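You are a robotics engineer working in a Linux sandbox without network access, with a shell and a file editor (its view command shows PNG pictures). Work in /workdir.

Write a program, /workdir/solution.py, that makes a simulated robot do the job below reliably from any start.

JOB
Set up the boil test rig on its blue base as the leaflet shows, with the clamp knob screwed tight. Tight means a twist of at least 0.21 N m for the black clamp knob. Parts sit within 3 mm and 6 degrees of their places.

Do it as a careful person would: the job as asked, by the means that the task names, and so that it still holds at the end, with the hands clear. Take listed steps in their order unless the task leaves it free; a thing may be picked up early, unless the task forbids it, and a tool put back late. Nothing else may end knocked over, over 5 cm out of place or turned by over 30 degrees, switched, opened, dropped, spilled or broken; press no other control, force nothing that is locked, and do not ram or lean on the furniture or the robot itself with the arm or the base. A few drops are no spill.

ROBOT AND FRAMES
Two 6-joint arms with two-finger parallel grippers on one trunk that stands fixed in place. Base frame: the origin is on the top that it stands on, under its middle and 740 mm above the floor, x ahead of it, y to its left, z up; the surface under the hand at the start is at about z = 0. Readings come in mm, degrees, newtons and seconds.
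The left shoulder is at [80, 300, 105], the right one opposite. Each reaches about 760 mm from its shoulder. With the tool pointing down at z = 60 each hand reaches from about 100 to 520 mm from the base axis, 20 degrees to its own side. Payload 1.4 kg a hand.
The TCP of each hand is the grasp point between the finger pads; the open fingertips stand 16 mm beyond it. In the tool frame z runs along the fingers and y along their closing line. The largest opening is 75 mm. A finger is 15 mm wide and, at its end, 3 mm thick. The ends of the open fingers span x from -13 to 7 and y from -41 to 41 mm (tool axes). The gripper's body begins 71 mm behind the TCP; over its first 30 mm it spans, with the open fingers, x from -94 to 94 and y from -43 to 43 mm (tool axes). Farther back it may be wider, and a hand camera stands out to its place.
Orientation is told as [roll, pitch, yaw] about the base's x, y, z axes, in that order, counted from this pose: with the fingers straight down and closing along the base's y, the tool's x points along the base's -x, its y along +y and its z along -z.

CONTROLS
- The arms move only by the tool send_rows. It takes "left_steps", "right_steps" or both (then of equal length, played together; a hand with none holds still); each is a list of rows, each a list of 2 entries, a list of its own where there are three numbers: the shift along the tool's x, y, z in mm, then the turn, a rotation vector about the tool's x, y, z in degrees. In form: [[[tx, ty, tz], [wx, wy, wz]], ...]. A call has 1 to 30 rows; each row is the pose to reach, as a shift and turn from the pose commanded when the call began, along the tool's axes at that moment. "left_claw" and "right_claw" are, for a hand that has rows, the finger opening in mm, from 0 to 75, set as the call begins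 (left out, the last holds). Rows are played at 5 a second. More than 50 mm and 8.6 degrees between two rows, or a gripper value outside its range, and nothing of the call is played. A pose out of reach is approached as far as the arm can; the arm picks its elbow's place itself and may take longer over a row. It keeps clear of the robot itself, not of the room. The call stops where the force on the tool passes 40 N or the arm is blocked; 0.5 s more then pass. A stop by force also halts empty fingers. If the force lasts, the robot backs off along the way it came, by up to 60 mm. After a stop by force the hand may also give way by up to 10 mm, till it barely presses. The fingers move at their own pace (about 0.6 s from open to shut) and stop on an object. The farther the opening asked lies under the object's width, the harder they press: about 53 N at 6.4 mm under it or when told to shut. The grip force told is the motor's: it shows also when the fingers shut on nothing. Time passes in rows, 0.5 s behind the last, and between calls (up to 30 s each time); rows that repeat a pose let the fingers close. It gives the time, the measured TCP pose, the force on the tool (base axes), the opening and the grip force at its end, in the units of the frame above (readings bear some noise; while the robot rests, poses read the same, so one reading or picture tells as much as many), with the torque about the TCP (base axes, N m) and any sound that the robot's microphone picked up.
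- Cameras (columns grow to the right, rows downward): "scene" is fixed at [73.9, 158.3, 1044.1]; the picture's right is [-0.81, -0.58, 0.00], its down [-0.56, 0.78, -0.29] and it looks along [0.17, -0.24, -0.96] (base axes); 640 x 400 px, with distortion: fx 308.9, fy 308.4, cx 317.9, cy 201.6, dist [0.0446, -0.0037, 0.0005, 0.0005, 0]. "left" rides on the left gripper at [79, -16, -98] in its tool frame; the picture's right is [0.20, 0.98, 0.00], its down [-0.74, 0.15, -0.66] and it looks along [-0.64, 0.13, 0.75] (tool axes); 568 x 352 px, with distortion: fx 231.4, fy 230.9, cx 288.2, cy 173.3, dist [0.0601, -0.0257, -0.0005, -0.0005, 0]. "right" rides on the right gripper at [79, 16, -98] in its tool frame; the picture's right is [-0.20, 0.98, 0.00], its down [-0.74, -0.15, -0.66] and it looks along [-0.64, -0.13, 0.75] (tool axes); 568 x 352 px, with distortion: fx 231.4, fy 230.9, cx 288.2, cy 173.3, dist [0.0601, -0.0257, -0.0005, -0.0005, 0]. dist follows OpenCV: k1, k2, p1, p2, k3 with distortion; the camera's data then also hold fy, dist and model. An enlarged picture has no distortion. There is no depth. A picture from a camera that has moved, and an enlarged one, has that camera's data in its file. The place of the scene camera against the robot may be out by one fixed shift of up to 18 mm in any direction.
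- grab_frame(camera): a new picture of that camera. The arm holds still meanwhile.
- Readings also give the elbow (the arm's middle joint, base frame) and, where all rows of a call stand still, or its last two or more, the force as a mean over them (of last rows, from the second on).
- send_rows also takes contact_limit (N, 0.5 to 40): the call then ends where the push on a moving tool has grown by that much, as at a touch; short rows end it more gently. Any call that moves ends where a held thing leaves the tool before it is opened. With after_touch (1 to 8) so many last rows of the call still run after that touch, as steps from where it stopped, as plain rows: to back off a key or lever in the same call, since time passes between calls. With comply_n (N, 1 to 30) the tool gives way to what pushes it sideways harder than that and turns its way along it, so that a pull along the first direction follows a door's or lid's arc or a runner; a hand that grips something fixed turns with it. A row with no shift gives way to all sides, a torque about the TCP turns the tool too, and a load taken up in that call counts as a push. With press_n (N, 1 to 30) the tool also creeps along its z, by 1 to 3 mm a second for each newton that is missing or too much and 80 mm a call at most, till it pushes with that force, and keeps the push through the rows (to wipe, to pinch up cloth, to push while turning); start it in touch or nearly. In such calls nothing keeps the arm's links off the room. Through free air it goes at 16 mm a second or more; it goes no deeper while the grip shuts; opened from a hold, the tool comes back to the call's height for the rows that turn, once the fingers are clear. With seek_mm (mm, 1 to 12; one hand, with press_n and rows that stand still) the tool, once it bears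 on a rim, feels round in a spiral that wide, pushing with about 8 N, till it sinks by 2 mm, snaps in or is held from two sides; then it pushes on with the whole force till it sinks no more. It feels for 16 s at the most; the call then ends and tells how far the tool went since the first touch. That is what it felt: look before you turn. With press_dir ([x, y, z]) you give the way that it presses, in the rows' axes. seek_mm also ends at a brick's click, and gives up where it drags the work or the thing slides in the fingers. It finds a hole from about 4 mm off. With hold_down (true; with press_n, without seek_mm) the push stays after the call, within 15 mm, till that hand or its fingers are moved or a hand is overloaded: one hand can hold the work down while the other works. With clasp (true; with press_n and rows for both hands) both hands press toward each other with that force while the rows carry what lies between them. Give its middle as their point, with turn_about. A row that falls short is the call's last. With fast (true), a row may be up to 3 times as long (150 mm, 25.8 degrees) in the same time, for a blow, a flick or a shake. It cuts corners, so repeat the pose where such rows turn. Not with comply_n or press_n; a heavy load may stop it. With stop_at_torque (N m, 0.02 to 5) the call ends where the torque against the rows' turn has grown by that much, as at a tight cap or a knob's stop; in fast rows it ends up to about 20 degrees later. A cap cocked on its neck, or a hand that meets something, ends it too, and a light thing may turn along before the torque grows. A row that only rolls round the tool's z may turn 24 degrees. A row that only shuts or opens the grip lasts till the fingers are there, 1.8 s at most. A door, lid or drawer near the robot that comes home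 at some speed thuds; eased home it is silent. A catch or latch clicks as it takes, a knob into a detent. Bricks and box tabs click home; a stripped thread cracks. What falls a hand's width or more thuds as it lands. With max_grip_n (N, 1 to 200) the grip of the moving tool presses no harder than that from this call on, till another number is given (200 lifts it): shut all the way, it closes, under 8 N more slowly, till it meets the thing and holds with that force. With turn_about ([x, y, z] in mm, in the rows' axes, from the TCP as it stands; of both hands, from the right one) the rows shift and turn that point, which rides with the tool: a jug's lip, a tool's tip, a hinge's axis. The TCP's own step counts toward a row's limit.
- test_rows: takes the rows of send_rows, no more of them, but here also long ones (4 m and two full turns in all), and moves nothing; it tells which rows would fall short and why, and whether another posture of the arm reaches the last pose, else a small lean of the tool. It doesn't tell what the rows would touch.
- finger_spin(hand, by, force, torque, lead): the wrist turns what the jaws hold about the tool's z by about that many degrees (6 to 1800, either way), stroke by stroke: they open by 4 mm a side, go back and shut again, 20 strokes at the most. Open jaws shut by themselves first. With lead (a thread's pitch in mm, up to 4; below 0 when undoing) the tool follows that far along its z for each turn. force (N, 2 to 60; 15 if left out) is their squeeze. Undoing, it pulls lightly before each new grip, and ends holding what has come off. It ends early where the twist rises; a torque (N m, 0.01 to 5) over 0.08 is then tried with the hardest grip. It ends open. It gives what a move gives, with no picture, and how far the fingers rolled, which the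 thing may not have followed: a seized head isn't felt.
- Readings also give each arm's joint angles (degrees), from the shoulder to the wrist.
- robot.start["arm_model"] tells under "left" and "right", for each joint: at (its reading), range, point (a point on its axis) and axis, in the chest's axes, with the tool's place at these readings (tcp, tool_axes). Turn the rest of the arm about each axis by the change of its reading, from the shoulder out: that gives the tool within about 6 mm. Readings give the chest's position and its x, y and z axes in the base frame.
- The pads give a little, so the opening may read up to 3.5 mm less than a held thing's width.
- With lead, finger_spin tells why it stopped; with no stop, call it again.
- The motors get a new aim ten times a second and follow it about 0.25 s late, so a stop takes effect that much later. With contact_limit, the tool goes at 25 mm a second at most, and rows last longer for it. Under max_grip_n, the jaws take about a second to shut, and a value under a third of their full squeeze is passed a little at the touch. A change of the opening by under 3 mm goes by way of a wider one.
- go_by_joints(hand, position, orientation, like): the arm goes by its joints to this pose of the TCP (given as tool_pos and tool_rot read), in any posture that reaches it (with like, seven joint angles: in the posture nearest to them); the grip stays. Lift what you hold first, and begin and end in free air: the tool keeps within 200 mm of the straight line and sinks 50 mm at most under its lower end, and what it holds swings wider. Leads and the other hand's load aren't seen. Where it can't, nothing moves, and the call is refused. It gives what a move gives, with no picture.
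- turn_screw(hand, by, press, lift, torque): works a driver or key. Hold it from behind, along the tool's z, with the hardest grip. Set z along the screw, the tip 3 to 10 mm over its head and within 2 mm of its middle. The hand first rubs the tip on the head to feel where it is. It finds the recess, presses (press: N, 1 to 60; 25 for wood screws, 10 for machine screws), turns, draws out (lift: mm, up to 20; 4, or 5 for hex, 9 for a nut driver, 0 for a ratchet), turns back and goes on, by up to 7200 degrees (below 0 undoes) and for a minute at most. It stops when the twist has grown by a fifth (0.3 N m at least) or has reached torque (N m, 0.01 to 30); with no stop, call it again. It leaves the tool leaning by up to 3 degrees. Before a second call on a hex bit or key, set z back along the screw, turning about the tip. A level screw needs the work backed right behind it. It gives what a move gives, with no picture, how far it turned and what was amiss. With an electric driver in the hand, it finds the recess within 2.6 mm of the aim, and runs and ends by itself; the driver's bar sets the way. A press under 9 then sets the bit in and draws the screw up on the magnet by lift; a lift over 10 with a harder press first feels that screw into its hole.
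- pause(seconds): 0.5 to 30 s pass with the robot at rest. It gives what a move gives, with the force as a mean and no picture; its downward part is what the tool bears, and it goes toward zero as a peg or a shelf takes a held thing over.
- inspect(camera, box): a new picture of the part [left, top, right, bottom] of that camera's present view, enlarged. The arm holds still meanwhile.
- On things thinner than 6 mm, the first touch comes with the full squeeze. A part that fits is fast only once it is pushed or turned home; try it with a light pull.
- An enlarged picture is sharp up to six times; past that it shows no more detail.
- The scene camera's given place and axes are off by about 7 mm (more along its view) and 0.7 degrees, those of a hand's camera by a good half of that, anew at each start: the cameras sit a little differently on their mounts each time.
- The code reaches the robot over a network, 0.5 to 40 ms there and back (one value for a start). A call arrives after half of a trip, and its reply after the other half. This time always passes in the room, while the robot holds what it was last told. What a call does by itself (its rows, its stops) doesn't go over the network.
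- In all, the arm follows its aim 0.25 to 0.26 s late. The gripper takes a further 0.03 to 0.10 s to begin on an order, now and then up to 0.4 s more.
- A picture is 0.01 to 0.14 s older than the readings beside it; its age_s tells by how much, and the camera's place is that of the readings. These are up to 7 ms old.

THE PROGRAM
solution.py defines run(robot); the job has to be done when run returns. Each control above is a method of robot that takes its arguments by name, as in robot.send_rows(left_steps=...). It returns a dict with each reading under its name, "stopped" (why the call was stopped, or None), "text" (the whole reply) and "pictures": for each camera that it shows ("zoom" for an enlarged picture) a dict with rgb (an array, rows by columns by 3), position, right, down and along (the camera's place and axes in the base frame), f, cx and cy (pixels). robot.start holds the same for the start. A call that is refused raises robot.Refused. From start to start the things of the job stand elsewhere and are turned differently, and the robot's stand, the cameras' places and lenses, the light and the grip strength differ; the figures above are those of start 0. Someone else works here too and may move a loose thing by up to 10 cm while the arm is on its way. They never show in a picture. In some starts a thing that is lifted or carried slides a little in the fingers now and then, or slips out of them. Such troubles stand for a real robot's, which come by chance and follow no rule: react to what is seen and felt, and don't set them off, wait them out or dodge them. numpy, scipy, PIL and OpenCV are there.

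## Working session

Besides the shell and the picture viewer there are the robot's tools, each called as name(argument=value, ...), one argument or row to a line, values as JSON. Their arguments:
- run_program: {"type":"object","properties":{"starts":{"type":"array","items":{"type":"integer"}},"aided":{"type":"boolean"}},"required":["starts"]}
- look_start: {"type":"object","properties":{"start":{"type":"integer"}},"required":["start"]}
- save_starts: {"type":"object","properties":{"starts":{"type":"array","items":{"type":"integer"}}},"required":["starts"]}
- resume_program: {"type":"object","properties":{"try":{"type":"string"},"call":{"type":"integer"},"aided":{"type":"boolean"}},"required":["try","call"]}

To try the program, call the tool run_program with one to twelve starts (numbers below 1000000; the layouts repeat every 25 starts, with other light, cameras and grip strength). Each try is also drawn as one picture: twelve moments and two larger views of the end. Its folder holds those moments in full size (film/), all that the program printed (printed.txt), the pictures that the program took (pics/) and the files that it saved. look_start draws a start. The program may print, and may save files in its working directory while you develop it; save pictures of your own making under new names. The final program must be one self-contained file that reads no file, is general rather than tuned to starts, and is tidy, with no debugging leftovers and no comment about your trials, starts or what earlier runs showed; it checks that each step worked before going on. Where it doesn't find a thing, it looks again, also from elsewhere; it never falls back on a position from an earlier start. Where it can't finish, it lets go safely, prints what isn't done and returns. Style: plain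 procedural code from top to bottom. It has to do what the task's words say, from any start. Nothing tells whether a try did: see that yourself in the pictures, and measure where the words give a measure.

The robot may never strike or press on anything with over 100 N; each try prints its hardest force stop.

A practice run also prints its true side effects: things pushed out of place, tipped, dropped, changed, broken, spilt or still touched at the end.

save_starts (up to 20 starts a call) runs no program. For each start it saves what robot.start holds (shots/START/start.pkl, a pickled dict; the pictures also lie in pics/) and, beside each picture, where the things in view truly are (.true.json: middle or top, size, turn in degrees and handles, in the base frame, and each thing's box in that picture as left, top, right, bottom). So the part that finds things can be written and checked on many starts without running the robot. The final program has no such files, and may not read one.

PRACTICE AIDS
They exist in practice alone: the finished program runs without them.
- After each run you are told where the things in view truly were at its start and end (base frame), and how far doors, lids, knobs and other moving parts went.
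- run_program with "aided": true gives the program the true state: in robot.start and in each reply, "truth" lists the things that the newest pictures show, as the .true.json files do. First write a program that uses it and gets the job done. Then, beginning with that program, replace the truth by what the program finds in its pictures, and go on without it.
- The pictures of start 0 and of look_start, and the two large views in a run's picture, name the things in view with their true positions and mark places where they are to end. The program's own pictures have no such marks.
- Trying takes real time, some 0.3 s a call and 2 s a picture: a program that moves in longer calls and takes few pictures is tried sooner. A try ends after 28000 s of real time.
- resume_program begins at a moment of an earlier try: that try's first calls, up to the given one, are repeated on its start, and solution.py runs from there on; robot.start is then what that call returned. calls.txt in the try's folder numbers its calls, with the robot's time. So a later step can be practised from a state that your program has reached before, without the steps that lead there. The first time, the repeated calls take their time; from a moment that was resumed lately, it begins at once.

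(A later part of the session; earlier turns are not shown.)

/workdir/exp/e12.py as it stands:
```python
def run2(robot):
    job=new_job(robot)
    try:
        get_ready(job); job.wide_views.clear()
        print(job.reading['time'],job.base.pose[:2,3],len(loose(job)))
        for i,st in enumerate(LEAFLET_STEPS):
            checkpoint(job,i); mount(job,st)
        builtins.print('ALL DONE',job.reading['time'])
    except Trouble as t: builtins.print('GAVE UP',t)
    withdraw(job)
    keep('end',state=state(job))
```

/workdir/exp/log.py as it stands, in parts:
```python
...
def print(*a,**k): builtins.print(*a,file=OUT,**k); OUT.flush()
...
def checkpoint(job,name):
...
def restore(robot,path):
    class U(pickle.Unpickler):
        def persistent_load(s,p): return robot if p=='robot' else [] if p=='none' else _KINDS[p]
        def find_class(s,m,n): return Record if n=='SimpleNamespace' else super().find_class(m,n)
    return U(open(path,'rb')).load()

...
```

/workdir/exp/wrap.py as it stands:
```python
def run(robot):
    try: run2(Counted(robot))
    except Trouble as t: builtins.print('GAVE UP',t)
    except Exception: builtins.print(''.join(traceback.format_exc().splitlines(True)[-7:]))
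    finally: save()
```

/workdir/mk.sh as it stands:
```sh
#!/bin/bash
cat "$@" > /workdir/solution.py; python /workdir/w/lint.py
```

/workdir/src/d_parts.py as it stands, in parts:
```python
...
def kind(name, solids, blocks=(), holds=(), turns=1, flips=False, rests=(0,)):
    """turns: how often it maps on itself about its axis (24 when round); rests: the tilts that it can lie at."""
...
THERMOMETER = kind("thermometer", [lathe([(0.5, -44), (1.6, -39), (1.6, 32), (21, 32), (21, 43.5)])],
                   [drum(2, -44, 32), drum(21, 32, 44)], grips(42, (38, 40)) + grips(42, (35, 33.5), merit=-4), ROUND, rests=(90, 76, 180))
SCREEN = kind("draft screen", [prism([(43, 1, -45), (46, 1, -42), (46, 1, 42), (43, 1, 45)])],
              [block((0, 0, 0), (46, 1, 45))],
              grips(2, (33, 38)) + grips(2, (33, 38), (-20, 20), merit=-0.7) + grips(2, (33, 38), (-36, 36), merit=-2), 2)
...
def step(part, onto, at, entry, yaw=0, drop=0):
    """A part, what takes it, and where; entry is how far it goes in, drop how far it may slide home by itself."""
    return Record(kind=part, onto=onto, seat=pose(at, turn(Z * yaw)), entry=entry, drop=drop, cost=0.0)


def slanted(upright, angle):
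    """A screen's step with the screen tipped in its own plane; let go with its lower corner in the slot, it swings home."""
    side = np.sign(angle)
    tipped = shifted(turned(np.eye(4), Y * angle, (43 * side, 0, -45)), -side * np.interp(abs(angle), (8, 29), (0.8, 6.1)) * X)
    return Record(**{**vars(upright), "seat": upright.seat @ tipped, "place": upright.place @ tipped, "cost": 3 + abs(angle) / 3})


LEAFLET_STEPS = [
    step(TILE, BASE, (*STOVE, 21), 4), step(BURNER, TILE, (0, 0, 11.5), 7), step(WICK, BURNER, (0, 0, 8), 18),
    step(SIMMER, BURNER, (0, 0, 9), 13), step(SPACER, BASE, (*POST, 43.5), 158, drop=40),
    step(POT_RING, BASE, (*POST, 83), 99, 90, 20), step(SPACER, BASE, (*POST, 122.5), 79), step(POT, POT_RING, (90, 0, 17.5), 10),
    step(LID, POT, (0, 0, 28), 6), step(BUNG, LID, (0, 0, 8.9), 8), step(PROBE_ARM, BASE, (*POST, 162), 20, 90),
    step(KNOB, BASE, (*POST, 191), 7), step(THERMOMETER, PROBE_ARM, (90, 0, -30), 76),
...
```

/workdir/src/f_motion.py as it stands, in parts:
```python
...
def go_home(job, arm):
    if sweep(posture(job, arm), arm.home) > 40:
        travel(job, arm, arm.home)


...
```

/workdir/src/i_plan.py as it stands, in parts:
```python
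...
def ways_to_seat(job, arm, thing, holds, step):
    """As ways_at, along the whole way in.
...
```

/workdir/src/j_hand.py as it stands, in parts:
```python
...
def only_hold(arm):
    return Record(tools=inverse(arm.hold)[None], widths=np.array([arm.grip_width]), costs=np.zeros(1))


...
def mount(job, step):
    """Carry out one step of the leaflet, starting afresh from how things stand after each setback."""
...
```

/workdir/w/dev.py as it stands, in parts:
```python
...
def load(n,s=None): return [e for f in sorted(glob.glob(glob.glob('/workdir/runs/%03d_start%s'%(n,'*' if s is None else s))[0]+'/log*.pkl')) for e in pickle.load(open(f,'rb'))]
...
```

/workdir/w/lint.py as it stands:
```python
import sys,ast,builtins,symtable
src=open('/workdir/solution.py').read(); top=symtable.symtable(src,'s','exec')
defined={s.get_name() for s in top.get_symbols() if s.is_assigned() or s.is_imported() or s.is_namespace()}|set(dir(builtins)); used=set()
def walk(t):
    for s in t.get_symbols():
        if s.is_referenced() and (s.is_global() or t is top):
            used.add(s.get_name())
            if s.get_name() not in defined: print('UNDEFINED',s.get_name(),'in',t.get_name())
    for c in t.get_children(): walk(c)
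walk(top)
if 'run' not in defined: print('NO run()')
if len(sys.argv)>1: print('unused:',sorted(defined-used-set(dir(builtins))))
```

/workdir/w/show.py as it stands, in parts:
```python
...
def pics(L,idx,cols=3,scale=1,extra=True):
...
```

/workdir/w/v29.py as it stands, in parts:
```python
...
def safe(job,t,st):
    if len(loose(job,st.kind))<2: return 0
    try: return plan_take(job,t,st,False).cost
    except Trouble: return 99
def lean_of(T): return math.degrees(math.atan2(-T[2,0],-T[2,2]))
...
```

```bash
cd /workdir/w; sed -i 's/out.append(.%s %s%.0f\/%.0f.%(st.kind.name\[:5\],p.arm.hand\[0\],lean_of(p.tool),p.cost)/out.append("" if p.cost<3 and p.direct else "%s %s%.0f\/%.0f"%(st.kind.name[:5],p.arm.hand[0],lean_of(p.tool),p.cost)/' v29.py; cp v29.py v59.py; python - <<'EOF'
s=open('v59.py').read()
i=s.index("            out.append(\"\" if"); j=s.index("          except Trouble")
s=s[:i]+"""            if st.kind in (SCREEN,THERMOMETER) or p.cost>9: out.append('%s %s%.0f/%.0f(%.0f)%s'%(st.kind.name[:5],p.arm.hand[0],lean_of(p.tool),p.cost,w.costs[0],'' if p.direct else ' V'))
"""+s[j:]
open('v59.py','w').write(s)
EOF
(OMP_NUM_THREADS=1 python v59.py 0 2 4 6 8 10 12 14 16 18 20 22 24 > a.txt 2>&1 &) ; OMP_NUM_THREADS=1 timeout 560 python v59.py 1 3 5 7 9 11 13 15 17 19 21 23 > b.txt 2>&1; cat a.txt b.txt
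```

```text
0 [ 314 -120] therm r-8/4(2)|draft l45/2(0)|draft l45/1(0)
2 [314  80] therm l23/3(3)|draft l-23/4(1)|draft r68/4(2)
4 [314  80] therm l-30/3(1)|draft l-23/3(1)|draft r68/4(2)
6 [ 314 -120] probe r15/11(inf) V|therm r-38/3(1)|draft l45/2(0)|draft l45/1(0)
8 [314  80] wick ?|therm r23/6(inf) V|draft l-23/4(1)|draft r68/4(2)
10 [314  80] therm r0/5(3)|draft l-23/3(1)|draft r68/4(2)
12 [ 314 -120] pot r r-0/12(inf) V|therm r-24/2(1)|draft l45/2(0)|draft l45/1(0)
14 [ 314 -120] therm r-15/3(2)|draft l45/2(0)|draft l45/1(0)
1 [ 314 -120] space l60/9(1)|probe r-0/11(inf) V|therm r-38/4(1)|draft l45/2(0)|draft l45/1(0)
3 [314 180] therm r-23/3(1)|draft l38/3(1)|draft l7/6(1)
5 [314  80] therm r-38/2(1)|draft l-23/4(1)|draft r68/4(2)
7 [314  80] pot r l23/12(inf) V|therm r-30/3(1)|draft l-23/3(1)|draft r68/4(2)
9 [314 180] therm l-30/2(1)|draft l38/3(1)|draft l7/6(1)
11 [314 130] pot ?|therm r-38/2(1)|draft l-23/3(1)|draft l7/6(1)
13 [ 314 -120] therm r-38/2(1)|draft l45/2(0)|draft l45/1(0)
15 [ 314 -120] therm r-38/8(1)|draft l45/2(0)|draft l45/1(0)
17 [264  80] heat  ?|therm l-22/3(1)|draft l-23/4(2)|draft r60/2(2)
19 [314  80] burne ?|therm r30/6(inf) V|draft l-23/3(1)|draft r68/4(2)
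21 [314 -20] space r45/16(6) V|therm r0/8(3)|draft l38/3(0)|draft l7/7(2)
23 [314  80] wick ?|therm r-38/2(1)|draft l-23/4(1)|draft r68/4(2)
```

```bash
cd /workdir; ls runs | tail -14; ls runs/035_start70/ck_1[34]* runs/035_start74/ck_1[34]* runs/035_start71/ck_1[34]*; cat > exp/e20.py <<'EOF'
WANT=[]
_deliver=deliver
def deliver(job,arm,step):
    if step.kind is SCREEN and WANT and not job.setbacks:
        a=WANT.pop(0); keepit=step.slanted; c=step.cost
        step.slanted=[slanted(step,a),slanted(step,-a)]; step.cost=99
        print('costs',[round(float(ways_to_seat(job,arm,arm.load,only_hold(arm),w).costs[0]),1) for w in step.slanted])
        try: return _deliver(job,arm,step)
        finally: step.slanted=keepit; step.cost=c
    return _deliver(job,arm,step)
def run2(robot):
    job=restore(robot,CK); job.reading=robot.start; job.stopped=None
    for a in job.arms.values(): a.barred=[]; a.rig=None
    robot.calls=int(CK[:-4].split('_')[-1])
    for i in range(len(job.mounted),15):
        checkpoint(job,i); mount(job,LEAFLET_STEPS[i])
    for a in job.arms.values(): go_home(job,a)
EOF
f=$(ls /workdir/runs/035_start74/ck_13_*); echo "CK='$f'; WANT+=[22,15]" > exp/arg.py; ./mk.sh src/[a-j]_*.py exp/log.py exp/wrap.py exp/e20.py exp/arg.py; cat exp/arg.py
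```

```text
034_start68
034_start69
035_start51
035_start52
035_start59
035_start60
035_start62
035_start70
035_start71
035_start72
035_start73
035_start74
035_start75
035_start91
runs/035_start70/ck_13_1308.pkl
runs/035_start70/ck_14_1366.pkl
runs/035_start71/ck_13_1620.pkl
runs/035_start71/ck_14_1677.pkl
runs/035_start74/ck_13_1527.pkl
runs/035_start74/ck_14_1584.pkl
CK='/workdir/runs/035_start74/ck_13_1527.pkl'; WANT+=[22,15]
```

resume_program(
  try="035_start74",
  call=1527,
)

```text
start 74: the program ran to its end; ended at 2033 s after 212 calls; force stops 0; side effects: none; picture: runs/036_start74/film.png
truly, at the start (base frame, mm): round heat tile middle [119.0, 89.0, 7.0], turned 85.0 degrees; brass test burner middle [206.0, -37.0, 20.0], turned 159.0 degrees; white wick roll middle [392.0, 254.0, 24.0], turned 91.0 degrees; copper simmer ring middle [324.0, 106.0, 15.0], turned -111.0 degrees; black spacer middle [4.0, -449.0, 30.0], turned -159.0 degrees; black spacer middle [312.0, -384.0, 39.0], turned -38.0 degrees; red pot ring middle [332.0, -575.0, 10.0], turned -175.0 degrees; small test pot middle [518.0, 219.0, 30.0], turned 173.0 degrees; cork lid middle [221.0, 252.0, 18.0], turned -4.0 degrees; orange probe bung middle [452.0, -234.0, 18.0], turned -141.0 degrees; green probe arm middle [125.0, -179.0, 10.0], turned -35.0 degrees; dial thermometer middle [525.0, -445.0, 30.0], turned -103.0 degrees; draft screen middle [425.0, 55.0, 54.0], turned -90.0 degrees; draft screen middle [425.0, 180.0, 54.0], turned -90.0 degrees; black clamp knob middle [418.0, -339.0, 20.0], turned 0.0 degrees; blue rig base middle [314.0, -120.0, 102.0], turned -90.0 degrees
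truly, at the end (base frame, mm): round heat tile middle [309.0, -98.0, 30.0], turned 26.0 degrees; white wick roll middle [310.0, -99.0, 49.0], turned 151.0 degrees; copper simmer ring middle [310.0, -99.0, 50.0], turned -142.0 degrees; black spacer middle [308.0, -188.0, 131.0], turned 0.0 degrees; black spacer middle [308.0, -188.0, 52.0], turned 0.0 degrees; red pot ring middle [309.0, -132.0, 92.0], turned -90.0 degrees; small test pot middle [309.0, -98.0, 111.0], turned 83.0 degrees; cork lid middle [309.0, -98.0, 138.0], turned -153.0 degrees; orange probe bung middle [309.0, -98.0, 147.0], turned -123.0 degrees; green probe arm middle [308.0, -144.0, 171.0], turned -91.0 degrees; dial thermometer middle [309.0, -99.0, 141.0], turned 31.0 degrees; draft screen middle [309.0, -32.0, 68.0], turned 0.0 degrees; draft screen middle [369.0, -99.0, 68.0], turned -91.0 degrees; black clamp knob middle [308.0, -188.0, 192.0], turned 4.0 degrees; blue rig base middle [314.0, -120.0, 102.0], turned -90.0 degrees; boil test rig board middle [344.0, -120.0, 25.0], turned -90.0 degrees
```

```bash
cd /workdir; cat runs/036_start74/out.txt
```

```text
1824 s draft screen l 2.1  costs [0.9, inf]
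   left 0.1/0 2   seen 0.79 0.71 misfit 2.7 [ 1.2 -0.1  5.3  0.6  9.1  0. ]
  ! the draft screen sits askew
1881 s draft screen l 0.6     held up at 9.6  ! the draft screen stopped 10 mm short of its seat
   left 0.5/0 2   seen 0.80 0.56 misfit 0.3 [-0.6  0.   0.3  0.2  0.2  0.1]
1953 s draft screen l 1.5  costs [7.5, 1.3]
   held up at 11.9   left -1.8/0 2   seen 0.79 0.74 misfit 0.7 [ 0.9 -0.1 -1.1 -0.2 -0.7  0.2]
cpu 28
```

```bash
cd /workdir; ./mk.sh src/[a-j]_*.py exp/log.py exp/wrap.py exp/e12.py; cp -r src w/src_bak6
```

```text
(no output)
```

run_program(
  starts=[100,101,102,103,109,110,111,114,116,117,121,123],
)

```text
start 100: the program ran to its end; ended at 1974 s after 1650 calls; force stops 0; side effects: none; picture: runs/037_start100/film.png
truly, at the start (base frame, mm): round heat tile middle [233.0, 276.0, 13.0], turned 110.0 degrees; brass test burner middle [154.0, -109.0, 11.0], turned 177.0 degrees; white wick roll middle [381.0, 236.0, 24.0], turned -36.0 degrees; copper simmer ring middle [138.0, 1.0, 6.0], turned 149.0 degrees; black spacer middle [381.0, -347.0, 39.0], turned 89.0 degrees; black spacer middle [117.0, -229.0, 30.0], turned -166.0 degrees; red pot ring middle [349.0, -508.0, 18.0], turned 90.0 degrees; small test pot middle [121.0, 159.0, 25.0], turned -56.0 degrees; cork lid middle [558.0, 143.0, 9.0], turned -17.0 degrees; orange probe bung middle [473.0, -375.0, 18.0], turned 22.0 degrees; green probe arm middle [81.0, -434.0, 10.0], turned 146.0 degrees; dial thermometer middle [187.0, -318.0, 30.0], turned 59.0 degrees; draft screen middle [425.0, 55.0, 54.0], turned -90.0 degrees; draft screen middle [425.0, 180.0, 54.0], turned -90.0 degrees; black clamp knob middle [162.0, -167.0, 11.0], turned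 -24.0 degrees; blue rig base middle [314.0, -120.0, 102.0], turned -90.0 degrees
truly, at the end (base frame, mm): round heat tile middle [310.0, -98.0, 30.0], turned -21.0 degrees; brass test burner middle [310.0, -98.0, 42.0], turned 103.0 degrees; white wick roll middle [311.0, -99.0, 49.0], turned -34.0 degrees; copper simmer ring middle [310.0, -97.0, 50.0], turned 148.0 degrees; black spacer middle [310.0, -188.0, 52.0], turned 90.0 degrees; black spacer middle [310.0, -188.0, 131.0], turned 90.0 degrees; red pot ring middle [310.0, -132.0, 92.0], turned -90.0 degrees; small test pot middle [310.0, -97.0, 111.0], turned -99.0 degrees; cork lid middle [310.0, -97.0, 138.0], turned -64.0 degrees; orange probe bung middle [311.0, -98.0, 147.0], turned 95.0 degrees; green probe arm middle [310.0, -145.0, 171.0], turned -91.0 degrees; dial thermometer middle [312.0, -98.0, 141.0], turned 104.0 degrees; draft screen middle [372.0, -99.0, 68.0], turned -90.0 degrees; draft screen middle [310.0, -30.0, 68.0], turned 180.0 degrees; black clamp knob middle [310.0, -188.0, 192.0], turned -14.0 degrees; blue rig base middle [315.0, -120.0, 102.0], turned -90.0 degrees
ALL DONE 1963.8

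start 101: the program ran to its end; ended at 102 s after 66 calls; force stops 0; side effects: none; picture: runs/037_start101/film.png
truly, at the start (base frame, mm): round heat tile middle [138.0, -171.0, 7.0], turned -147.0 degrees; brass test burner middle [187.0, -70.0, 18.0], turned 146.0 degrees; white wick roll middle [296.0, 297.0, 15.0], turned 36.0 degrees; copper simmer ring middle [188.0, 55.0, 13.0], turned 6.0 degrees; black spacer middle [163.0, -264.0, 30.0], turned 116.0 degrees; black spacer middle [381.0, -357.0, 39.0], turned -167.0 degrees; red pot ring middle [442.0, -460.0, 19.0], turned -142.0 degrees; small test pot middle [344.0, 192.0, 34.0], turned -143.0 degrees; cork lid middle [135.0, 213.0, 9.0], turned -13.0 degrees; orange probe bung middle [408.0, -296.0, 18.0], turned -87.0 degrees; green probe arm middle [275.0, -513.0, 14.0], turned 1.0 degrees; dial thermometer middle [450.0, -126.0, 30.0], turned -17.0 degrees; draft screen middle [423.0, 55.0, 54.0], turned -90.0 degrees; draft screen middle [423.0, 180.0, 54.0], turned -90.0 degrees; black clamp knob middle [101.0, -472.0, 11.0], turned -145.0 degrees; blue rig base middle [314.0, -120.0, 102.0], turned -90.0 degrees
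truly, at the end (base frame, mm): round heat tile middle [138.0, -171.0, 7.0], turned -147.0 degrees; brass test burner middle [187.0, -70.0, 18.0], turned 146.0 degrees; white wick roll middle [296.0, 297.0, 15.0], turned 36.0 degrees; copper simmer ring middle [188.0, 55.0, 13.0], turned 6.0 degrees; black spacer middle [163.0, -264.0, 30.0], turned 116.0 degrees; black spacer middle [381.0, -357.0, 39.0], turned -167.0 degrees; red pot ring middle [442.0, -460.0, 19.0], turned -142.0 degrees; small test pot middle [344.0, 192.0, 34.0], turned -143.0 degrees; cork lid middle [135.0, 213.0, 9.0], turned -13.0 degrees; orange probe bung middle [408.0, -296.0, 18.0], turned -87.0 degrees; green probe arm middle [275.0, -513.0, 14.0], turned 1.0 degrees; dial thermometer middle [450.0, -126.0, 30.0], turned -17.0 degrees; draft screen middle [423.0, 55.0, 54.0], turned -90.0 degrees; draft screen middle [423.0, 180.0, 54.0], turned -90.0 degrees; blue rig base middle [314.0, -120.0, 102.0], turned -90.0 degrees; boil test rig board middle [344.0, -120.0, 25.0], turned -90.0 degrees
GAVE UP the left camera could not be calibrated

start 102: the program ran to its end; ended at 1822 s after 1492 calls; force stops 0; side effects: none; picture: runs/037_start102/film.png
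truly, at the start (base frame, mm): round heat tile middle [359.0, 419.0, 16.0], turned 87.0 degrees; brass test burner middle [374.0, 350.0, 20.0], turned -108.0 degrees; white wick roll middle [520.0, 316.0, 11.0], turned 90.0 degrees; copper simmer ring middle [399.0, -78.0, 15.0], turned -82.0 degrees; black spacer middle [318.0, -261.0, 39.0], turned -28.0 degrees; black spacer middle [268.0, -282.0, 39.0], turned -163.0 degrees; red pot ring middle [39.0, -140.0, 10.0], turned 6.0 degrees; small test pot middle [130.0, 162.0, 25.0], turned -16.0 degrees; cork lid middle [361.0, 511.0, 9.0], turned -54.0 degrees; orange probe bung middle [199.0, 8.0, 18.0], turned 139.0 degrees; green probe arm middle [470.0, -257.0, 19.0], turned -89.0 degrees; dial thermometer middle [180.0, -67.0, 21.0], turned -147.0 degrees; draft screen middle [425.0, 255.0, 54.0], turned -90.0 degrees; draft screen middle [425.0, 380.0, 54.0], turned -90.0 degrees; black clamp knob middle [216.0, -361.0, 11.0], turned 31.0 degrees; boil test rig board middle [344.0, 80.0, 25.0], turned -90.0 degrees
truly, at the end (base frame, mm): round heat tile middle [309.0, 101.0, 30.0], turned 86.0 degrees; brass test burner middle [308.0, 101.0, 42.0], turned -72.0 degrees; white wick roll middle [308.0, 101.0, 49.0], turned -89.0 degrees; copper simmer ring middle [309.0, 101.0, 50.0], turned -82.0 degrees; black spacer middle [308.0, 12.0, 131.0], turned 0.0 degrees; black spacer middle [308.0, 12.0, 53.0], turned 180.0 degrees; red pot ring middle [308.0, 68.0, 92.0], turned -90.0 degrees; small test pot middle [308.0, 103.0, 111.0], turned -32.0 degrees; cork lid middle [308.0, 103.0, 138.0], turned -87.0 degrees; orange probe bung middle [308.0, 103.0, 147.0], turned 48.0 degrees; green probe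 arm middle [308.0, 56.0, 171.0], turned -90.0 degrees; dial thermometer middle [308.0, 101.0, 141.0], turned -9.0 degrees; draft screen middle [308.0, 170.0, 68.0], turned 180.0 degrees; draft screen middle [368.0, 101.0, 68.0], turned 90.0 degrees; black clamp knob middle [308.0, 12.0, 192.0], turned 114.0 degrees; blue rig base middle [313.0, 80.0, 102.0], turned -90.0 degrees
ALL DONE 1812.9

start 103: the program ran to its end; ended at 1805 s after 1493 calls; force stops 0; side effects: none; picture: runs/037_start103/film.png
truly, at the start (base frame, mm): brass test burner middle [290.0, 410.0, 20.0], turned 7.0 degrees; white wick roll middle [55.0, 480.0, 15.0], turned 100.0 degrees; copper simmer ring middle [127.0, 113.0, 6.0], turned 0.0 degrees; black spacer middle [477.0, 118.0, 39.0], turned 65.0 degrees; black spacer middle [472.0, 193.0, 39.0], turned 32.0 degrees; red pot ring middle [350.0, -204.0, 19.0], turned -102.0 degrees; small test pot middle [169.0, 295.0, 30.0], turned -107.0 degrees; cork lid middle [482.0, 447.0, 18.0], turned 119.0 degrees; orange probe bung middle [444.0, 78.0, 18.0], turned 175.0 degrees; green probe arm middle [201.0, -104.0, 19.0], turned 10.0 degrees; dial thermometer middle [479.0, -204.0, 21.0], turned -13.0 degrees; draft screen middle [425.0, 355.0, 54.0], turned -90.0 degrees; draft screen middle [425.0, 480.0, 54.0], turned -90.0 degrees; black clamp knob middle [528.0, -118.0, 11.0], turned -87.0 degrees; boil test rig board middle [344.0, 180.0, 25.0], turned -90.0 degrees; blue rig base middle [314.0, 180.0, 102.0], turned -90.0 degrees
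truly, at the end (base frame, mm): round heat tile middle [308.0, 202.0, 30.0], turned -152.0 degrees; brass test burner middle [309.0, 202.0, 42.0], turned -84.0 degrees; copper simmer ring middle [309.0, 202.0, 50.0], turned -46.0 degrees; black spacer middle [309.0, 113.0, 52.0], turned 90.0 degrees; black spacer middle [309.0, 112.0, 131.0], turned 0.0 degrees; red pot ring middle [309.0, 168.0, 92.0], turned -90.0 degrees; small test pot middle [309.0, 202.0, 111.0], turned -31.0 degrees; cork lid middle [309.0, 202.0, 138.0], turned 60.0 degrees; orange probe bung middle [309.0, 202.0, 147.0], turned -169.0 degrees; green probe arm middle [309.0, 156.0, 171.0], turned -90.0 degrees; dial thermometer middle [310.0, 202.0, 141.0], turned 115.0 degrees; draft screen middle [310.0, 269.0, 68.0], turned 180.0 degrees; draft screen middle [369.0, 202.0, 68.0], turned 90.0 degrees; black clamp knob middle [308.0, 113.0, 192.0], turned -133.0 degrees; blue rig base middle [314.0, 180.0, 102.0], turned -90.0 degrees; boil test rig board middle [344.0, 180.0, 25.0], turned -90.0 degrees
ALL DONE 1797.1

start 109: the program ran to its end; ended at 1688 s after 1398 calls; force stops 0; side effects: none; picture: runs/037_start109/film.png
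truly, at the start (base frame, mm): round heat tile middle [187.0, 238.0, 14.0], turned 102.0 degrees; brass test burner middle [179.0, 391.0, 16.0], turned 151.0 degrees; white wick roll middle [375.0, 431.0, 24.0], turned 102.0 degrees; copper simmer ring middle [428.0, 194.0, 15.0], turned 131.0 degrees; black spacer middle [68.0, -96.0, 30.0], turned 73.0 degrees; black spacer middle [493.0, -117.0, 39.0], turned 102.0 degrees; red pot ring middle [293.0, -112.0, 19.0], turned -169.0 degrees; small test pot middle [516.0, 451.0, 30.0], turned -69.0 degrees; cork lid middle [179.0, 493.0, 14.0], turned 48.0 degrees; orange probe bung middle [438.0, 4.0, 18.0], turned 163.0 degrees; green probe arm middle [431.0, -270.0, 10.0], turned 152.0 degrees; dial thermometer middle [425.0, -88.0, 30.0], turned 159.0 degrees; draft screen middle [425.0, 355.0, 54.0], turned -90.0 degrees; draft screen middle [425.0, 480.0, 54.0], turned -90.0 degrees; black clamp knob middle [165.0, 55.0, 15.0], turned 94.0 degrees; blue bandana middle [470.0, -568.0, 25.0]
truly, at the end (base frame, mm): round heat tile middle [309.0, 202.0, 30.0], turned 134.0 degrees; brass test burner middle [309.0, 202.0, 42.0], turned 138.0 degrees; white wick roll middle [310.0, 202.0, 49.0], turned 69.0 degrees; copper simmer ring middle [309.0, 203.0, 50.0], turned -20.0 degrees; black spacer middle [309.0, 112.0, 53.0], turned -180.0 degrees; black spacer middle [309.0, 112.0, 131.0], turned -180.0 degrees; red pot ring middle [309.0, 168.0, 92.0], turned -90.0 degrees; small test pot middle [310.0, 203.0, 111.0], turned -157.0 degrees; cork lid middle [310.0, 202.0, 138.0], turned 63.0 degrees; orange probe bung middle [310.0, 202.0, 147.0], turned 120.0 degrees; green probe arm middle [310.0, 156.0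, 171.0], turned -91.0 degrees; dial thermometer middle [311.0, 201.0, 141.0], turned 42.0 degrees; draft screen middle [309.0, 269.0, 68.0], turned 180.0 degrees; draft screen middle [371.0, 202.0, 68.0], turned 90.0 degrees; black clamp knob middle [309.0, 113.0, 192.0], turned -143.0 degrees; blue rig base middle [314.0, 181.0, 102.0], turned -90.0 degrees
ALL DONE 1679.2

start 110: the program ran to its end; ended at 1749 s after 1528 calls; force stops 0; side effects: none; picture: runs/037_start110/film.png
truly, at the start (base frame, mm): round heat tile middle [450.0, 138.0, 16.0], turned -44.0 degrees; brass test burner middle [180.0, 146.0, 16.0], turned -74.0 degrees; white wick roll middle [471.0, 236.0, 24.0], turned -115.0 degrees; copper simmer ring middle [350.0, 317.0, 15.0], turned 9.0 degrees; black spacer middle [460.0, -277.0, 39.0], turned -64.0 degrees; black spacer middle [422.0, -339.0, 12.0], turned -87.0 degrees; red pot ring middle [319.0, -139.0, 19.0], turned -90.0 degrees; small test pot middle [133.0, -50.0, 25.0], turned -141.0 degrees; cork lid middle [298.0, 459.0, 18.0], turned -36.0 degrees; orange probe bung middle [508.0, -158.0, 9.0], turned 51.0 degrees; green probe arm middle [178.0, -300.0, 10.0], turned -35.0 degrees; dial thermometer middle [397.0, -128.0, 30.0], turned 92.0 degrees; draft screen middle [425.0, 255.0, 54.0], turned -90.0 degrees; draft screen middle [425.0, 380.0, 54.0], turned -90.0 degrees; black clamp knob middle [74.0, -57.0, 11.0], turned -44.0 degrees; boil test rig board middle [344.0, 80.0, 25.0], turned -90.0 degrees
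truly, at the end (base frame, mm): round heat tile middle [308.0, 103.0, 30.0], turned -44.0 degrees; brass test burner middle [308.0, 103.0, 42.0], turned -103.0 degrees; white wick roll middle [308.0, 103.0, 49.0], turned -116.0 degrees; copper simmer ring middle [308.0, 102.0, 50.0], turned -81.0 degrees; black spacer middle [307.0, 12.0, 53.0], turned -90.0 degrees; black spacer middle [307.0, 12.0, 131.0], turned -90.0 degrees; red pot ring middle [307.0, 68.0, 92.0], turned -91.0 degrees; small test pot middle [307.0, 102.0, 111.0], turned -141.0 degrees; cork lid middle [307.0, 102.0, 138.0], turned -171.0 degrees; orange probe bung middle [308.0, 102.0, 147.0], turned 125.0 degrees; green probe arm middle [307.0, 56.0, 171.0], turned -91.0 degrees; dial thermometer middle [307.0, 102.0, 141.0], turned 91.0 degrees; draft screen middle [309.0, 168.0, 68.0], turned 180.0 degrees; draft screen middle [368.0, 101.0, 68.0], turned 90.0 degrees; black clamp knob middle [307.0, 12.0, 192.0], turned -12.0 degrees; blue rig base middle [313.0, 80.0, 102.0], turned -90.0 degrees
ALL DONE 1739.6

start 111: the program ran to its end; ended at 1699 s after 1437 calls; force stops 0; side effects: none; picture: runs/037_start111/film.png
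truly, at the start (base frame, mm): round heat tile middle [177.0, 448.0, 13.0], turned -161.0 degrees; brass test burner middle [146.0, 238.0, 11.0], turned 139.0 degrees; white wick roll middle [258.0, 576.0, 15.0], turned -28.0 degrees; copper simmer ring middle [320.0, 351.0, 15.0], turned -103.0 degrees; black spacer middle [145.0, -108.0, 12.0], turned 88.0 degrees; black spacer middle [182.0, -262.0, 30.0], turned -81.0 degrees; red pot ring middle [319.0, -89.0, 19.0], turned -90.0 degrees; small test pot middle [190.0, 564.0, 25.0], turned 91.0 degrees; cork lid middle [348.0, 447.0, 18.0], turned -154.0 degrees; orange probe bung middle [503.0, -234.0, 9.0], turned -2.0 degrees; green probe arm middle [456.0, 51.0, 19.0], turned 93.0 degrees; dial thermometer middle [296.0, -256.0, 21.0], turned 6.0 degrees; draft screen middle [425.0, 305.0, 54.0], turned -90.0 degrees; draft screen middle [425.0, 430.0, 54.0], turned -90.0 degrees; black clamp knob middle [206.0, -13.0, 20.0], turned 13.0 degrees; boil test rig board middle [344.0, 130.0, 25.0], turned -90.0 degrees
truly, at the end (base frame, mm): round heat tile middle [309.0, 152.0, 30.0], turned -160.0 degrees; copper simmer ring middle [308.0, 151.0, 50.0], turned -102.0 degrees; black spacer middle [308.0, 62.0, 131.0], turned 90.0 degrees; black spacer middle [308.0, 62.0, 52.0], turned 0.0 degrees; red pot ring middle [308.0, 118.0, 92.0], turned -90.0 degrees; small test pot middle [309.0, 153.0, 111.0], turned -108.0 degrees; cork lid middle [309.0, 153.0, 138.0], turned 174.0 degrees; orange probe bung middle [309.0, 153.0, 147.0], turned 62.0 degrees; green probe arm middle [308.0, 106.0, 171.0], turned -90.0 degrees; dial thermometer middle [309.0, 152.0, 141.0], turned 163.0 degrees; draft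 screen middle [308.0, 218.0, 68.0], turned -180.0 degrees; draft screen middle [368.0, 152.0, 68.0], turned 90.0 degrees; black clamp knob middle [308.0, 62.0, 192.0], turned 28.0 degrees; blue rig base middle [313.0, 130.0, 102.0], turned -90.0 degrees; boil test rig board middle [344.0, 130.0, 25.0], turned -90.0 degrees
ALL DONE 1691.6

start 114: the program ran to its end; ended at 6613 s after 4208 calls; force stops 0; side effects: none; picture: runs/037_start114/film.png
truly, at the start (base frame, mm): round heat tile middle [304.0, 227.0, 16.0], turned -55.0 degrees; brass test burner middle [500.0, 158.0, 18.0], turned 84.0 degrees; white wick roll middle [392.0, 222.0, 24.0], turned 40.0 degrees; copper simmer ring middle [203.0, -58.0, 15.0], turned 39.0 degrees; black spacer middle [133.0, -287.0, 12.0], turned -99.0 degrees; black spacer middle [101.0, -125.0, 30.0], turned -76.0 degrees; red pot ring middle [378.0, -338.0, 19.0], turned -15.0 degrees; small test pot middle [398.0, 286.0, 30.0], turned 97.0 degrees; cork lid middle [377.0, 109.0, 18.0], turned 92.0 degrees; orange probe bung middle [122.0, -459.0, 9.0], turned 144.0 degrees; green probe arm middle [435.0, -191.0, 19.0], turned 74.0 degrees; dial thermometer middle [202.0, -531.0, 21.0], turned 103.0 degrees; draft screen middle [425.0, 55.0, 54.0], turned -90.0 degrees; draft screen middle [425.0, 180.0, 54.0], turned -90.0 degrees; black clamp knob middle [357.0, -487.0, 20.0], turned -71.0 degrees; blue rig base middle [314.0, -120.0, 102.0], turned -90.0 degrees
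truly, at the end (base frame, mm): round heat tile middle [306.0, -99.0, 30.0], turned -42.0 degrees; brass test burner middle [307.0, -99.0, 42.0], turned 80.0 degrees; white wick roll middle [307.0, -99.0, 49.0], turned 23.0 degrees; copper simmer ring middle [307.0, -99.0, 50.0], turned -114.0 degrees; black spacer middle [301.0, -189.0, 131.0], turned -93.0 degrees; black spacer middle [301.0, -189.0, 52.0], turned -93.0 degrees; red pot ring middle [304.0, -133.0, 92.0], turned -93.0 degrees; small test pot middle [307.0, -99.0, 111.0], turned -70.0 degrees; cork lid middle [307.0, -98.0, 138.0], turned 106.0 degrees; orange probe bung middle [307.0, -99.0, 147.0], turned -171.0 degrees; green probe arm middle [303.0, -146.0, 171.0], turned -93.0 degrees; dial thermometer middle [307.0, -99.0, 141.0], turned 118.0 degrees; draft screen middle [309.0, -32.0, 68.0], turned 177.0 degrees; draft screen middle [366.0, -102.0, 68.0], turned -93.0 degrees; black clamp knob middle [301.0, -189.0, 192.0], turned -15.0 degrees; blue rig base middle [309.0, -121.0, 102.0], turned -93.0 degrees
ALL DONE 6603.6

start 116: the program ran to its end; ended at 1809 s after 1461 calls; force stops 0; side effects: none; picture: runs/037_start116/film.png
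truly, at the start (base frame, mm): round heat tile middle [294.0, 382.0, 12.0], turned -82.0 degrees; brass test burner middle [402.0, 402.0, 11.0], turned 50.0 degrees; white wick roll middle [573.0, 262.0, 15.0], turned -167.0 degrees; copper simmer ring middle [140.0, 161.0, 6.0], turned 154.0 degrees; black spacer middle [155.0, -346.0, 30.0], turned -84.0 degrees; black spacer middle [304.0, -449.0, 12.0], turned -177.0 degrees; red pot ring middle [481.0, -434.0, 15.0], turned 140.0 degrees; small test pot middle [176.0, 269.0, 30.0], turned -171.0 degrees; cork lid middle [111.0, 2.0, 9.0], turned -7.0 degrees; orange probe bung middle [277.0, -532.0, 9.0], turned -143.0 degrees; green probe arm middle [390.0, -198.0, 19.0], turned 173.0 degrees; draft screen middle [425.0, 155.0, 54.0], turned -90.0 degrees; draft screen middle [426.0, 280.0, 54.0], turned -90.0 degrees; black clamp knob middle [256.0, -319.0, 20.0], turned -117.0 degrees; blue rig base middle [314.0, -20.0, 102.0], turned -90.0 degrees; boil test rig board middle [344.0, -20.0, 25.0], turned -90.0 degrees
truly, at the end (base frame, mm): round heat tile middle [308.0, 2.0, 30.0], turned -39.0 degrees; brass test burner middle [308.0, 3.0, 42.0], turned -98.0 degrees; white wick roll middle [308.0, 3.0, 49.0], turned -153.0 degrees; copper simmer ring middle [309.0, 3.0, 50.0], turned 80.0 degrees; black spacer middle [308.0, -88.0, 131.0], turned -90.0 degrees; black spacer middle [309.0, -87.0, 52.0], turned 90.0 degrees; red pot ring middle [309.0, -32.0, 92.0], turned -90.0 degrees; small test pot middle [309.0, 3.0, 111.0], turned 82.0 degrees; cork lid middle [309.0, 3.0, 138.0], turned 22.0 degrees; orange probe bung middle [310.0, 3.0, 147.0], turned 46.0 degrees; green probe arm middle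 [308.0, -44.0, 171.0], turned -90.0 degrees; dial thermometer middle [309.0, 2.0, 141.0], turned 45.0 degrees; draft screen middle [370.0, 2.0, 68.0], turned -90.0 degrees; draft screen middle [309.0, 68.0, 68.0], turned 180.0 degrees; black clamp knob middle [308.0, -88.0, 192.0], turned 116.0 degrees; blue rig base middle [313.0, -20.0, 102.0], turned -90.0 degrees
ALL DONE 1799.8

start 117: the program ran to its end; ended at 1879 s after 1561 calls; force stops 0; side effects: none; picture: runs/037_start117/film.png
truly, at the start (base frame, mm): round heat tile middle [142.0, 418.0, 16.0], turned 29.0 degrees; brass test burner middle [154.0, 252.0, 20.0], turned 57.0 degrees; white wick roll middle [333.0, 385.0, 24.0], turned -109.0 degrees; copper simmer ring middle [404.0, 71.0, 15.0], turned -117.0 degrees; black spacer middle [406.0, -51.0, 39.0], turned 29.0 degrees; black spacer middle [358.0, -86.0, 39.0], turned -77.0 degrees; red pot ring middle [486.0, -239.0, 10.0], turned 104.0 degrees; small test pot middle [221.0, 330.0, 34.0], turned 90.0 degrees; cork lid middle [67.0, 103.0, 9.0], turned 70.0 degrees; orange probe bung middle [306.0, -272.0, 18.0], turned 66.0 degrees; green probe arm middle [196.0, -276.0, 19.0], turned 63.0 degrees; dial thermometer middle [173.0, -118.0, 30.0], turned 94.0 degrees; draft screen middle [375.0, 255.0, 54.0], turned -90.0 degrees; draft screen middle [375.0, 380.0, 54.0], turned -90.0 degrees; black clamp knob middle [88.0, 8.0, 11.0], turned 15.0 degrees; boil test rig leaflet middle [554.0, 80.0, 133.0], turned -90.0 degrees
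truly, at the end (base frame, mm): round heat tile middle [260.0, 102.0, 30.0], turned 78.0 degrees; brass test burner middle [259.0, 102.0, 42.0], turned 106.0 degrees; white wick roll middle [260.0, 102.0, 49.0], turned 119.0 degrees; copper simmer ring middle [259.0, 102.0, 50.0], turned -161.0 degrees; black spacer middle [260.0, 12.0, 52.0], turned 90.0 degrees; black spacer middle [260.0, 12.0, 131.0], turned -90.0 degrees; red pot ring middle [260.0, 68.0, 92.0], turned -90.0 degrees; small test pot middle [261.0, 102.0, 111.0], turned -45.0 degrees; cork lid middle [262.0, 103.0, 138.0], turned 133.0 degrees; orange probe bung middle [262.0, 103.0, 147.0], turned 126.0 degrees; green probe arm middle [260.0, 56.0, 171.0], turned -91.0 degrees; dial thermometer middle [261.0, 101.0, 141.0], turned 23.0 degrees; draft screen middle [260.0, 169.0, 68.0], turned -180.0 degrees; draft screen middle [320.0, 102.0, 68.0], turned 90.0 degrees; black clamp knob middle [260.0, 12.0, 192.0], turned 49.0 degrees; blue rig base middle [265.0, 80.0, 102.0], turned -90.0 degrees
ALL DONE 1871.3

start 121: the program ran to its end; ended at 1734 s after 1470 calls; force stops 0; side effects: none; picture: runs/037_start121/film.png
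truly, at the start (base frame, mm): round heat tile middle [60.0, 99.0, 7.0], turned 31.0 degrees; brass test burner middle [197.0, -53.0, 20.0], turned -78.0 degrees; white wick roll middle [202.0, 57.0, 24.0], turned 124.0 degrees; copper simmer ring middle [265.0, 121.0, 15.0], turned -5.0 degrees; black spacer middle [546.0, -252.0, 12.0], turned 95.0 degrees; black spacer middle [447.0, -201.0, 39.0], turned 179.0 degrees; red pot ring middle [258.0, -478.0, 10.0], turned 15.0 degrees; small test pot middle [360.0, 409.0, 25.0], turned -146.0 degrees; cork lid middle [177.0, 331.0, 14.0], turned 168.0 degrees; orange probe bung middle [379.0, -208.0, 18.0], turned -19.0 degrees; green probe arm middle [379.0, -407.0, 18.0], turned -90.0 degrees; dial thermometer middle [177.0, -314.0, 21.0], turned -27.0 degrees; draft screen middle [425.0, 155.0, 54.0], turned -90.0 degrees; draft screen middle [425.0, 280.0, 54.0], turned -90.0 degrees; black clamp knob middle [441.0, -279.0, 20.0], turned 19.0 degrees; blue rig base middle [314.0, -20.0, 102.0], turned -90.0 degrees
truly, at the end (base frame, mm): round heat tile middle [308.0, 2.0, 30.0], turned 31.0 degrees; brass test burner middle [308.0, 2.0, 42.0], turned 41.0 degrees; white wick roll middle [308.0, 1.0, 49.0], turned -27.0 degrees; copper simmer ring middle [309.0, 3.0, 50.0], turned 86.0 degrees; black spacer middle [308.0, -88.0, 131.0], turned -90.0 degrees; black spacer middle [308.0, -87.0, 52.0], turned 180.0 degrees; red pot ring middle [308.0, -31.0, 92.0], turned -90.0 degrees; small test pot middle [309.0, 2.0, 111.0], turned 92.0 degrees; cork lid middle [310.0, 2.0, 138.0], turned -70.0 degrees; orange probe bung middle [310.0, 1.0, 147.0], turned 39.0 degrees; green probe arm middle [308.0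, -44.0, 171.0], turned -91.0 degrees; dial thermometer middle [309.0, 2.0, 141.0], turned 143.0 degrees; draft screen middle [368.0, 2.0, 68.0], turned -90.0 degrees; draft screen middle [308.0, 69.0, 68.0], turned 180.0 degrees; black clamp knob middle [308.0, -87.0, 192.0], turned 56.0 degrees; blue rig base middle [313.0, -19.0, 102.0], turned -90.0 degrees
ALL DONE 1725.3

start 123: the program ran to its end; ended at 1748 s after 1475 calls; force stops 0; side effects: none; picture: runs/037_start123/film.png
truly, at the start (base frame, mm): round heat tile middle [110.0, 54.0, 7.0], turned 163.0 degrees; brass test burner middle [436.0, 118.0, 20.0], turned -129.0 degrees; white wick roll middle [257.0, 501.0, 15.0], turned 69.0 degrees; copper simmer ring middle [452.0, -38.0, 15.0], turned -165.0 degrees; black spacer middle [448.0, -140.0, 39.0], turned -147.0 degrees; black spacer middle [489.0, -235.0, 39.0], turned -131.0 degrees; red pot ring middle [265.0, -122.0, 19.0], turned -27.0 degrees; small test pot middle [183.0, 376.0, 32.0], turned 68.0 degrees; cork lid middle [205.0, 234.0, 18.0], turned -174.0 degrees; orange probe bung middle [341.0, -251.0, 18.0], turned -106.0 degrees; green probe arm middle [192.0, -344.0, 10.0], turned 155.0 degrees; dial thermometer middle [397.0, -308.0, 21.0], turned -42.0 degrees; draft screen middle [425.0, 255.0, 54.0], turned -90.0 degrees; draft screen middle [425.0, 380.0, 54.0], turned -90.0 degrees; black clamp knob middle [121.0, -87.0, 11.0], turned -49.0 degrees; boil test rig board middle [344.0, 80.0, 25.0], turned -90.0 degrees
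truly, at the end (base frame, mm): round heat tile middle [308.0, 102.0, 30.0], turned 165.0 degrees; brass test burner middle [308.0, 102.0, 42.0], turned -128.0 degrees; white wick roll middle [308.0, 102.0, 49.0], turned -140.0 degrees; copper simmer ring middle [308.0, 103.0, 50.0], turned -180.0 degrees; black spacer middle [308.0, 12.0, 53.0], turned -91.0 degrees; black spacer middle [308.0, 12.0, 131.0], turned -90.0 degrees; red pot ring middle [308.0, 68.0, 92.0], turned -90.0 degrees; small test pot middle [309.0, 103.0, 111.0], turned 157.0 degrees; cork lid middle [309.0, 104.0, 138.0], turned 171.0 degrees; orange probe bung middle [309.0, 103.0, 147.0], turned -61.0 degrees; green probe arm middle [308.0, 56.0, 171.0], turned -91.0 degrees; dial thermometer middle [309.0, 103.0, 141.0], turned 165.0 degrees; draft screen middle [309.0, 168.0, 68.0], turned 180.0 degrees; draft screen middle [368.0, 102.0, 68.0], turned 90.0 degrees; black clamp knob middle [308.0, 12.0, 192.0], turned -58.0 degrees; blue rig base middle [313.0, 80.0, 102.0], turned -90.0 degrees
ALL DONE 1738.8
```

```bash
cd /workdir; cat runs/037_start101/out.txt; for d in runs/037_*; do echo "== $d"; grep -h '!\|STOP\|wide trim\|held up' $d/out.txt | sed 's/seen.*\]//' | cut -c1-150 | head -12; done
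```

```text
  ! cpu 9
== runs/037_start100
179 s heat tile l 2.7    STOP 211.1 ['travel', 'seat', 'deliver'] stopped in row 11 (left hand): the held thing left the tool; the commanded pose is n
  ! the heat tile slipped out of the fingers
   wide trim 0.60 [-1.8  0.3 -0.4  0.2  0.  -5.8]
   wide trim 0.49 [ 2.9 -2.5  1.   0.1  0.  -0.8]
   wide trim 0.52 [ 0.4 -2.   0.5 -0.   0.   1.8]
   wide trim 0.61 [-2.3  0.3 -0.6  0.3 -0.  -2.7]
   wide trim 0.49 [ 2.  -2.2  0.5  0.1  0.  -0.8]
   wide trim 0.47 [ 1.7 -2.5  0.1  0.1  0.  -0.5]
1717 s thermometer r 4.5     wide trim 0.75 [-3.1 -2.9  0.1  0.  -0.   3.6]
   held up at 75.5   left 0.7/0 2   wide trim 0.57 [ 5.3 -1.4  2.1  0.4  0.1  3.4]
1854 s draft screen r 1.9     held up at 8.8   held up at 7.0   held up at 7.4  ! the draft screen stopped 7 mm short of its seat
== runs/037_start101
  ! cpu 9
== runs/037_start102
303 s wick l 9.2 regrip 377 s wick r 8.9     held up at 4.0   left 2.3/0 2   
536 s spacer l 3.0     held up at 22.9   left 20.4/20 2   
1743 s draft screen r 2.6     held up at 16.8   left -0.6/0 2   
== runs/037_start103
484 s spacer r 2.9    ! lies otherwise
974 s knob r 1.5    ! the knob is not where it was
1005 s knob r 4.4    ! the knob is not where it was
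1029 s knob l 2.7    ! the knob is not where it was
   wide trim 0.61 [ 2.   2.5  1.5 -0.2 -0.1  1.3]
   wide trim 0.59 [ 1.8  2.3  1.3 -0.1 -0.1  1.1]
   wide trim 0.58 [ 1.2  2.   1.4 -0.1 -0.1  1. ]
   wide trim 0.59 [ 1.1  1.4  1.1 -0.2  0.   0.9]
   wide trim 0.56 [ 1.2  1.1  1.2 -0.1  0.   0.7]
   wide trim 0.57 [ 1.2  1.8  0.5  0.1  0.1 -0.6]
   wide trim 0.56 [ 1.   1.   0.3  0.2 -0.  -0.9]
1600 s thermometer r 3.3     held up at 79.8   held up at 5.4   left 5.4/0 2   wide trim 0.53 [-3.2  0.7  4.8  0.4 -0.  -0.5]
== runs/037_start109
829 s bung l 2.9    ! the bung is not where it was
977 s knob r 1.5     held up at 5.2   left -1.0/0 2   
   wide trim 0.55 [ 1.   0.2  0.7 -0.1  0.   0.4]
   wide trim 0.55 [ 2.3 -0.4  0.5 -0.1  0.1  0.6]
   wide trim 0.54 [2.8 1.3 0.5 0.4 0.  0.5]
   wide trim 0.54 [1.7 0.2 1.  0.4 0.  0.1]
== runs/037_start110
960 s knob r 0.5    STOP 969.1 ['follow', 'glide', 'take'] None
  STOP 970.9 ['follow', 'glide', 'take'] None
  STOP 972.7 ['follow', 'glide', 'take'] None
  STOP 974.4 ['follow', 'glide', 'take'] None
  STOP 976.1 ['follow', 'glide', 'take'] None
  STOP 977.9 ['follow', 'glide', 'take'] None
  ! the fingers could not get round the knob
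   wide trim 0.60 [-0.1  0.4  0.1 -0.  -0.  -0.1]
   wide trim 0.59 [-0.6  0.4 -0.1  0.  -0.  -0. ]
   wide trim 0.58 [-0.3 -0.5 -0.2  0.  -0.   0.1]
  ! the thermometer sits askew
== runs/037_start111
974 s knob l 0.2    ! the knob is not where it was
  STOP 1490.5 ['set_claw', 'tighten', 'mount'] None
== runs/037_start114
181 s heat tile l 2.6    ! the heat tile is not where it was
  ! the wick was not found
  ! the wick was not found
  ! the wick was not found
  ! the wick was not found
  ! the wick was not found
  ! the wick was not found
  STOP 5275.3 ['travel', 'take_view', 'inspect_thing'] None
  ! 5281 s spacer r 3.7     left -0.3/0 2   
5500 s bung r 3.4    STOP 5531.6 ['travel', 'seat', 'deliver'] stopped in row 20 (right hand): the held thing left the tool; the commanded pose is now
  ! the bung slipped out of the fingers
5617 s probe arm r 5.7 regrip 5669 s probe arm l 1.6    STOP 5696.3 ['follow', 'glide', 'lift'] stopped in row 7 (left hand): the held thing left the 
== runs/037_start116
1044 s knob r 0.2    ! the knob is not where it was
  ! the thermometer sits askew
1724 s draft screen r 3.4    ! the fingers could not get round the draft screen
== runs/037_start117
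193 s heat tile l 3.4    STOP 216.6 ['follow', 'glide', 'lift'] stopped in row 7 (left hand): the held thing left the tool; the commanded pose is now 
  ! the heat tile slipped out of the fingers
760 s pot l 35.3 regrip   ! the fingers missed the pot
   wide trim 0.60 [-1.2  0.2  0.4  0.2 -0.  -0.5]
   wide trim 0.57 [4.  0.3 0.3 0.3 0.  1.5]
   wide trim 0.55 [3.1 0.1 0.8 0.5 0.  0.6]
   wide trim 0.50 [ 2.5 -0.   0.9  0.5 -0.1  0.1]
   wide trim 0.48 [ 6.6  1.3  0.6  0.5 -0.1  1.7]
   wide trim 0.51 [ 5.5  0.6  0.6  0.6 -0.   1.1]
1719 s draft screen l 3.3     held up at 8.5  ! the draft screen stopped 9 mm short of its seat
== runs/037_start121
440 s spacer l 2.9     held up at 113.5   left 24.9/24 2   
609 s spacer r 17.9    ! the fingers could not get round the spacer
1534 s thermometer r 8.2     held up at 3.1   wide trim 0.67 [-3.1  1.4  5.1  0.2 -0.1 -0.7]
   left -0.2/0 2   wide trim 0.61 [-0.9  0.6  0.2 -0.1  0.   0.3]
== runs/037_start123
1536 s thermometer r 2.0     left 0.5/0 2   wide trim 0.52 [-0.8 -0.9  0.7  0.   0.1  0.4]
1666 s draft screen r 3.3     held up at 13.3   left 0.8/0 2   
```

```bash
cd /workdir/w; cat > v60.py <<'EOF'
exec(open('show.py').read().split("\nif __name__")[0])
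L=load(37,101)
idx=[i for i,e in enumerate(L) if e['tag']=='pic']
print([(i,L[i]['by'],L[i]['pic']['hand'][0]) for i in idx])
print(L[idx[-1]]['state']['bench'].round(1))
cal=[i for i in idx if L[i]['by']=='calibrate']
pics(L,[idx[0]]+cal[0:16:2],3,0.9)
EOF
python v60.py; sed -n '/^def pics/,$p' show.py | tail -12 | cut -c1-200
```

```text
[(5, 'find_base', 'l'), (8, 'calibrate', 'l'), (9, 'calibrate', 'l'), (11, 'calibrate', 'l'), (12, 'calibrate', 'l'), (14, 'calibrate', 'l'), (15, 'calibrate', 'l'), (17, 'calibrate', 'l'), (18, 'calibrate', 'l'), (20, 'calibrate', 'l'), (21, 'calibrate', 'l'), (23, 'calibrate', 'l'), (24, 'calibrate', 'l'), (26, 'calibrate', 'l'), (27, 'calibrate', 'l'), (29, 'calibrate', 'l'), (30, 'calibrate', 'l'), (32, 'calibrate', 'l'), (33, 'calibrate', 'l'), (35, 'calibrate', 'l'), (36, 'calibrate', 'l'), (39, 'calibrate', 'l'), (40, 'calibrate', 'l'), (42, 'calibrate', 'l'), (43, 'calibrate', 'l'), (45, 'calibrate', 'l'), (46, 'calibrate', 'l'), (48, 'calibrate', 'l'), (49, 'calibrate', 'l')]
[[  -1.    -0.     0.   318.7]
 [   0.    -1.     0.  -107.6]
 [   0.     0.     1.     9. ]
 [   0.     0.     0.     1. ]]
            D=e['pose']@inverse(p['state']['things'][0][1]); items=[(K[n].shape,back@D@T) for n,T,h,sd in p['state']['things'] if sd and n!='leaflet']
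        elif 'kind' in e: items=[(K[e['kind']].shape,back@e['pose'])]
        elif extra: items=[(K[n].shape,back@T) for n,T,h,sd in p['state']['things'] if not h and n!='leaflet']
        ims.append(overlay(pic,items,scale,count=int(500*scale),text=f"{i} {e['tag']} {e.get('share',0):.2f}"))
    sheet(ims,cols)
def find(L,tag,**k): return [i for i,e in enumerate(L) if e['tag']==tag and all(e.get(a)==b for a,b in k.items())]
if __name__=='__main__' and len(sys.argv)>3:
    L=load(int(sys.argv[1]),int(sys.argv[2]))
    if sys.argv[3]=='d': dump(L,int(sys.argv[4]),int(sys.argv[5]))
    if sys.argv[3]=='t':
        ts=[i for i,e in enumerate(L) if 'reading' in e and float(sys.argv[4])<=e['reading']['time']<=float(sys.argv[5])]; dump(L,ts[0],ts[-1]+2,len(sys.argv)<7)
    if sys.argv[3]=='p': pics(L,[int(x) for x in sys.argv[4:]])
```

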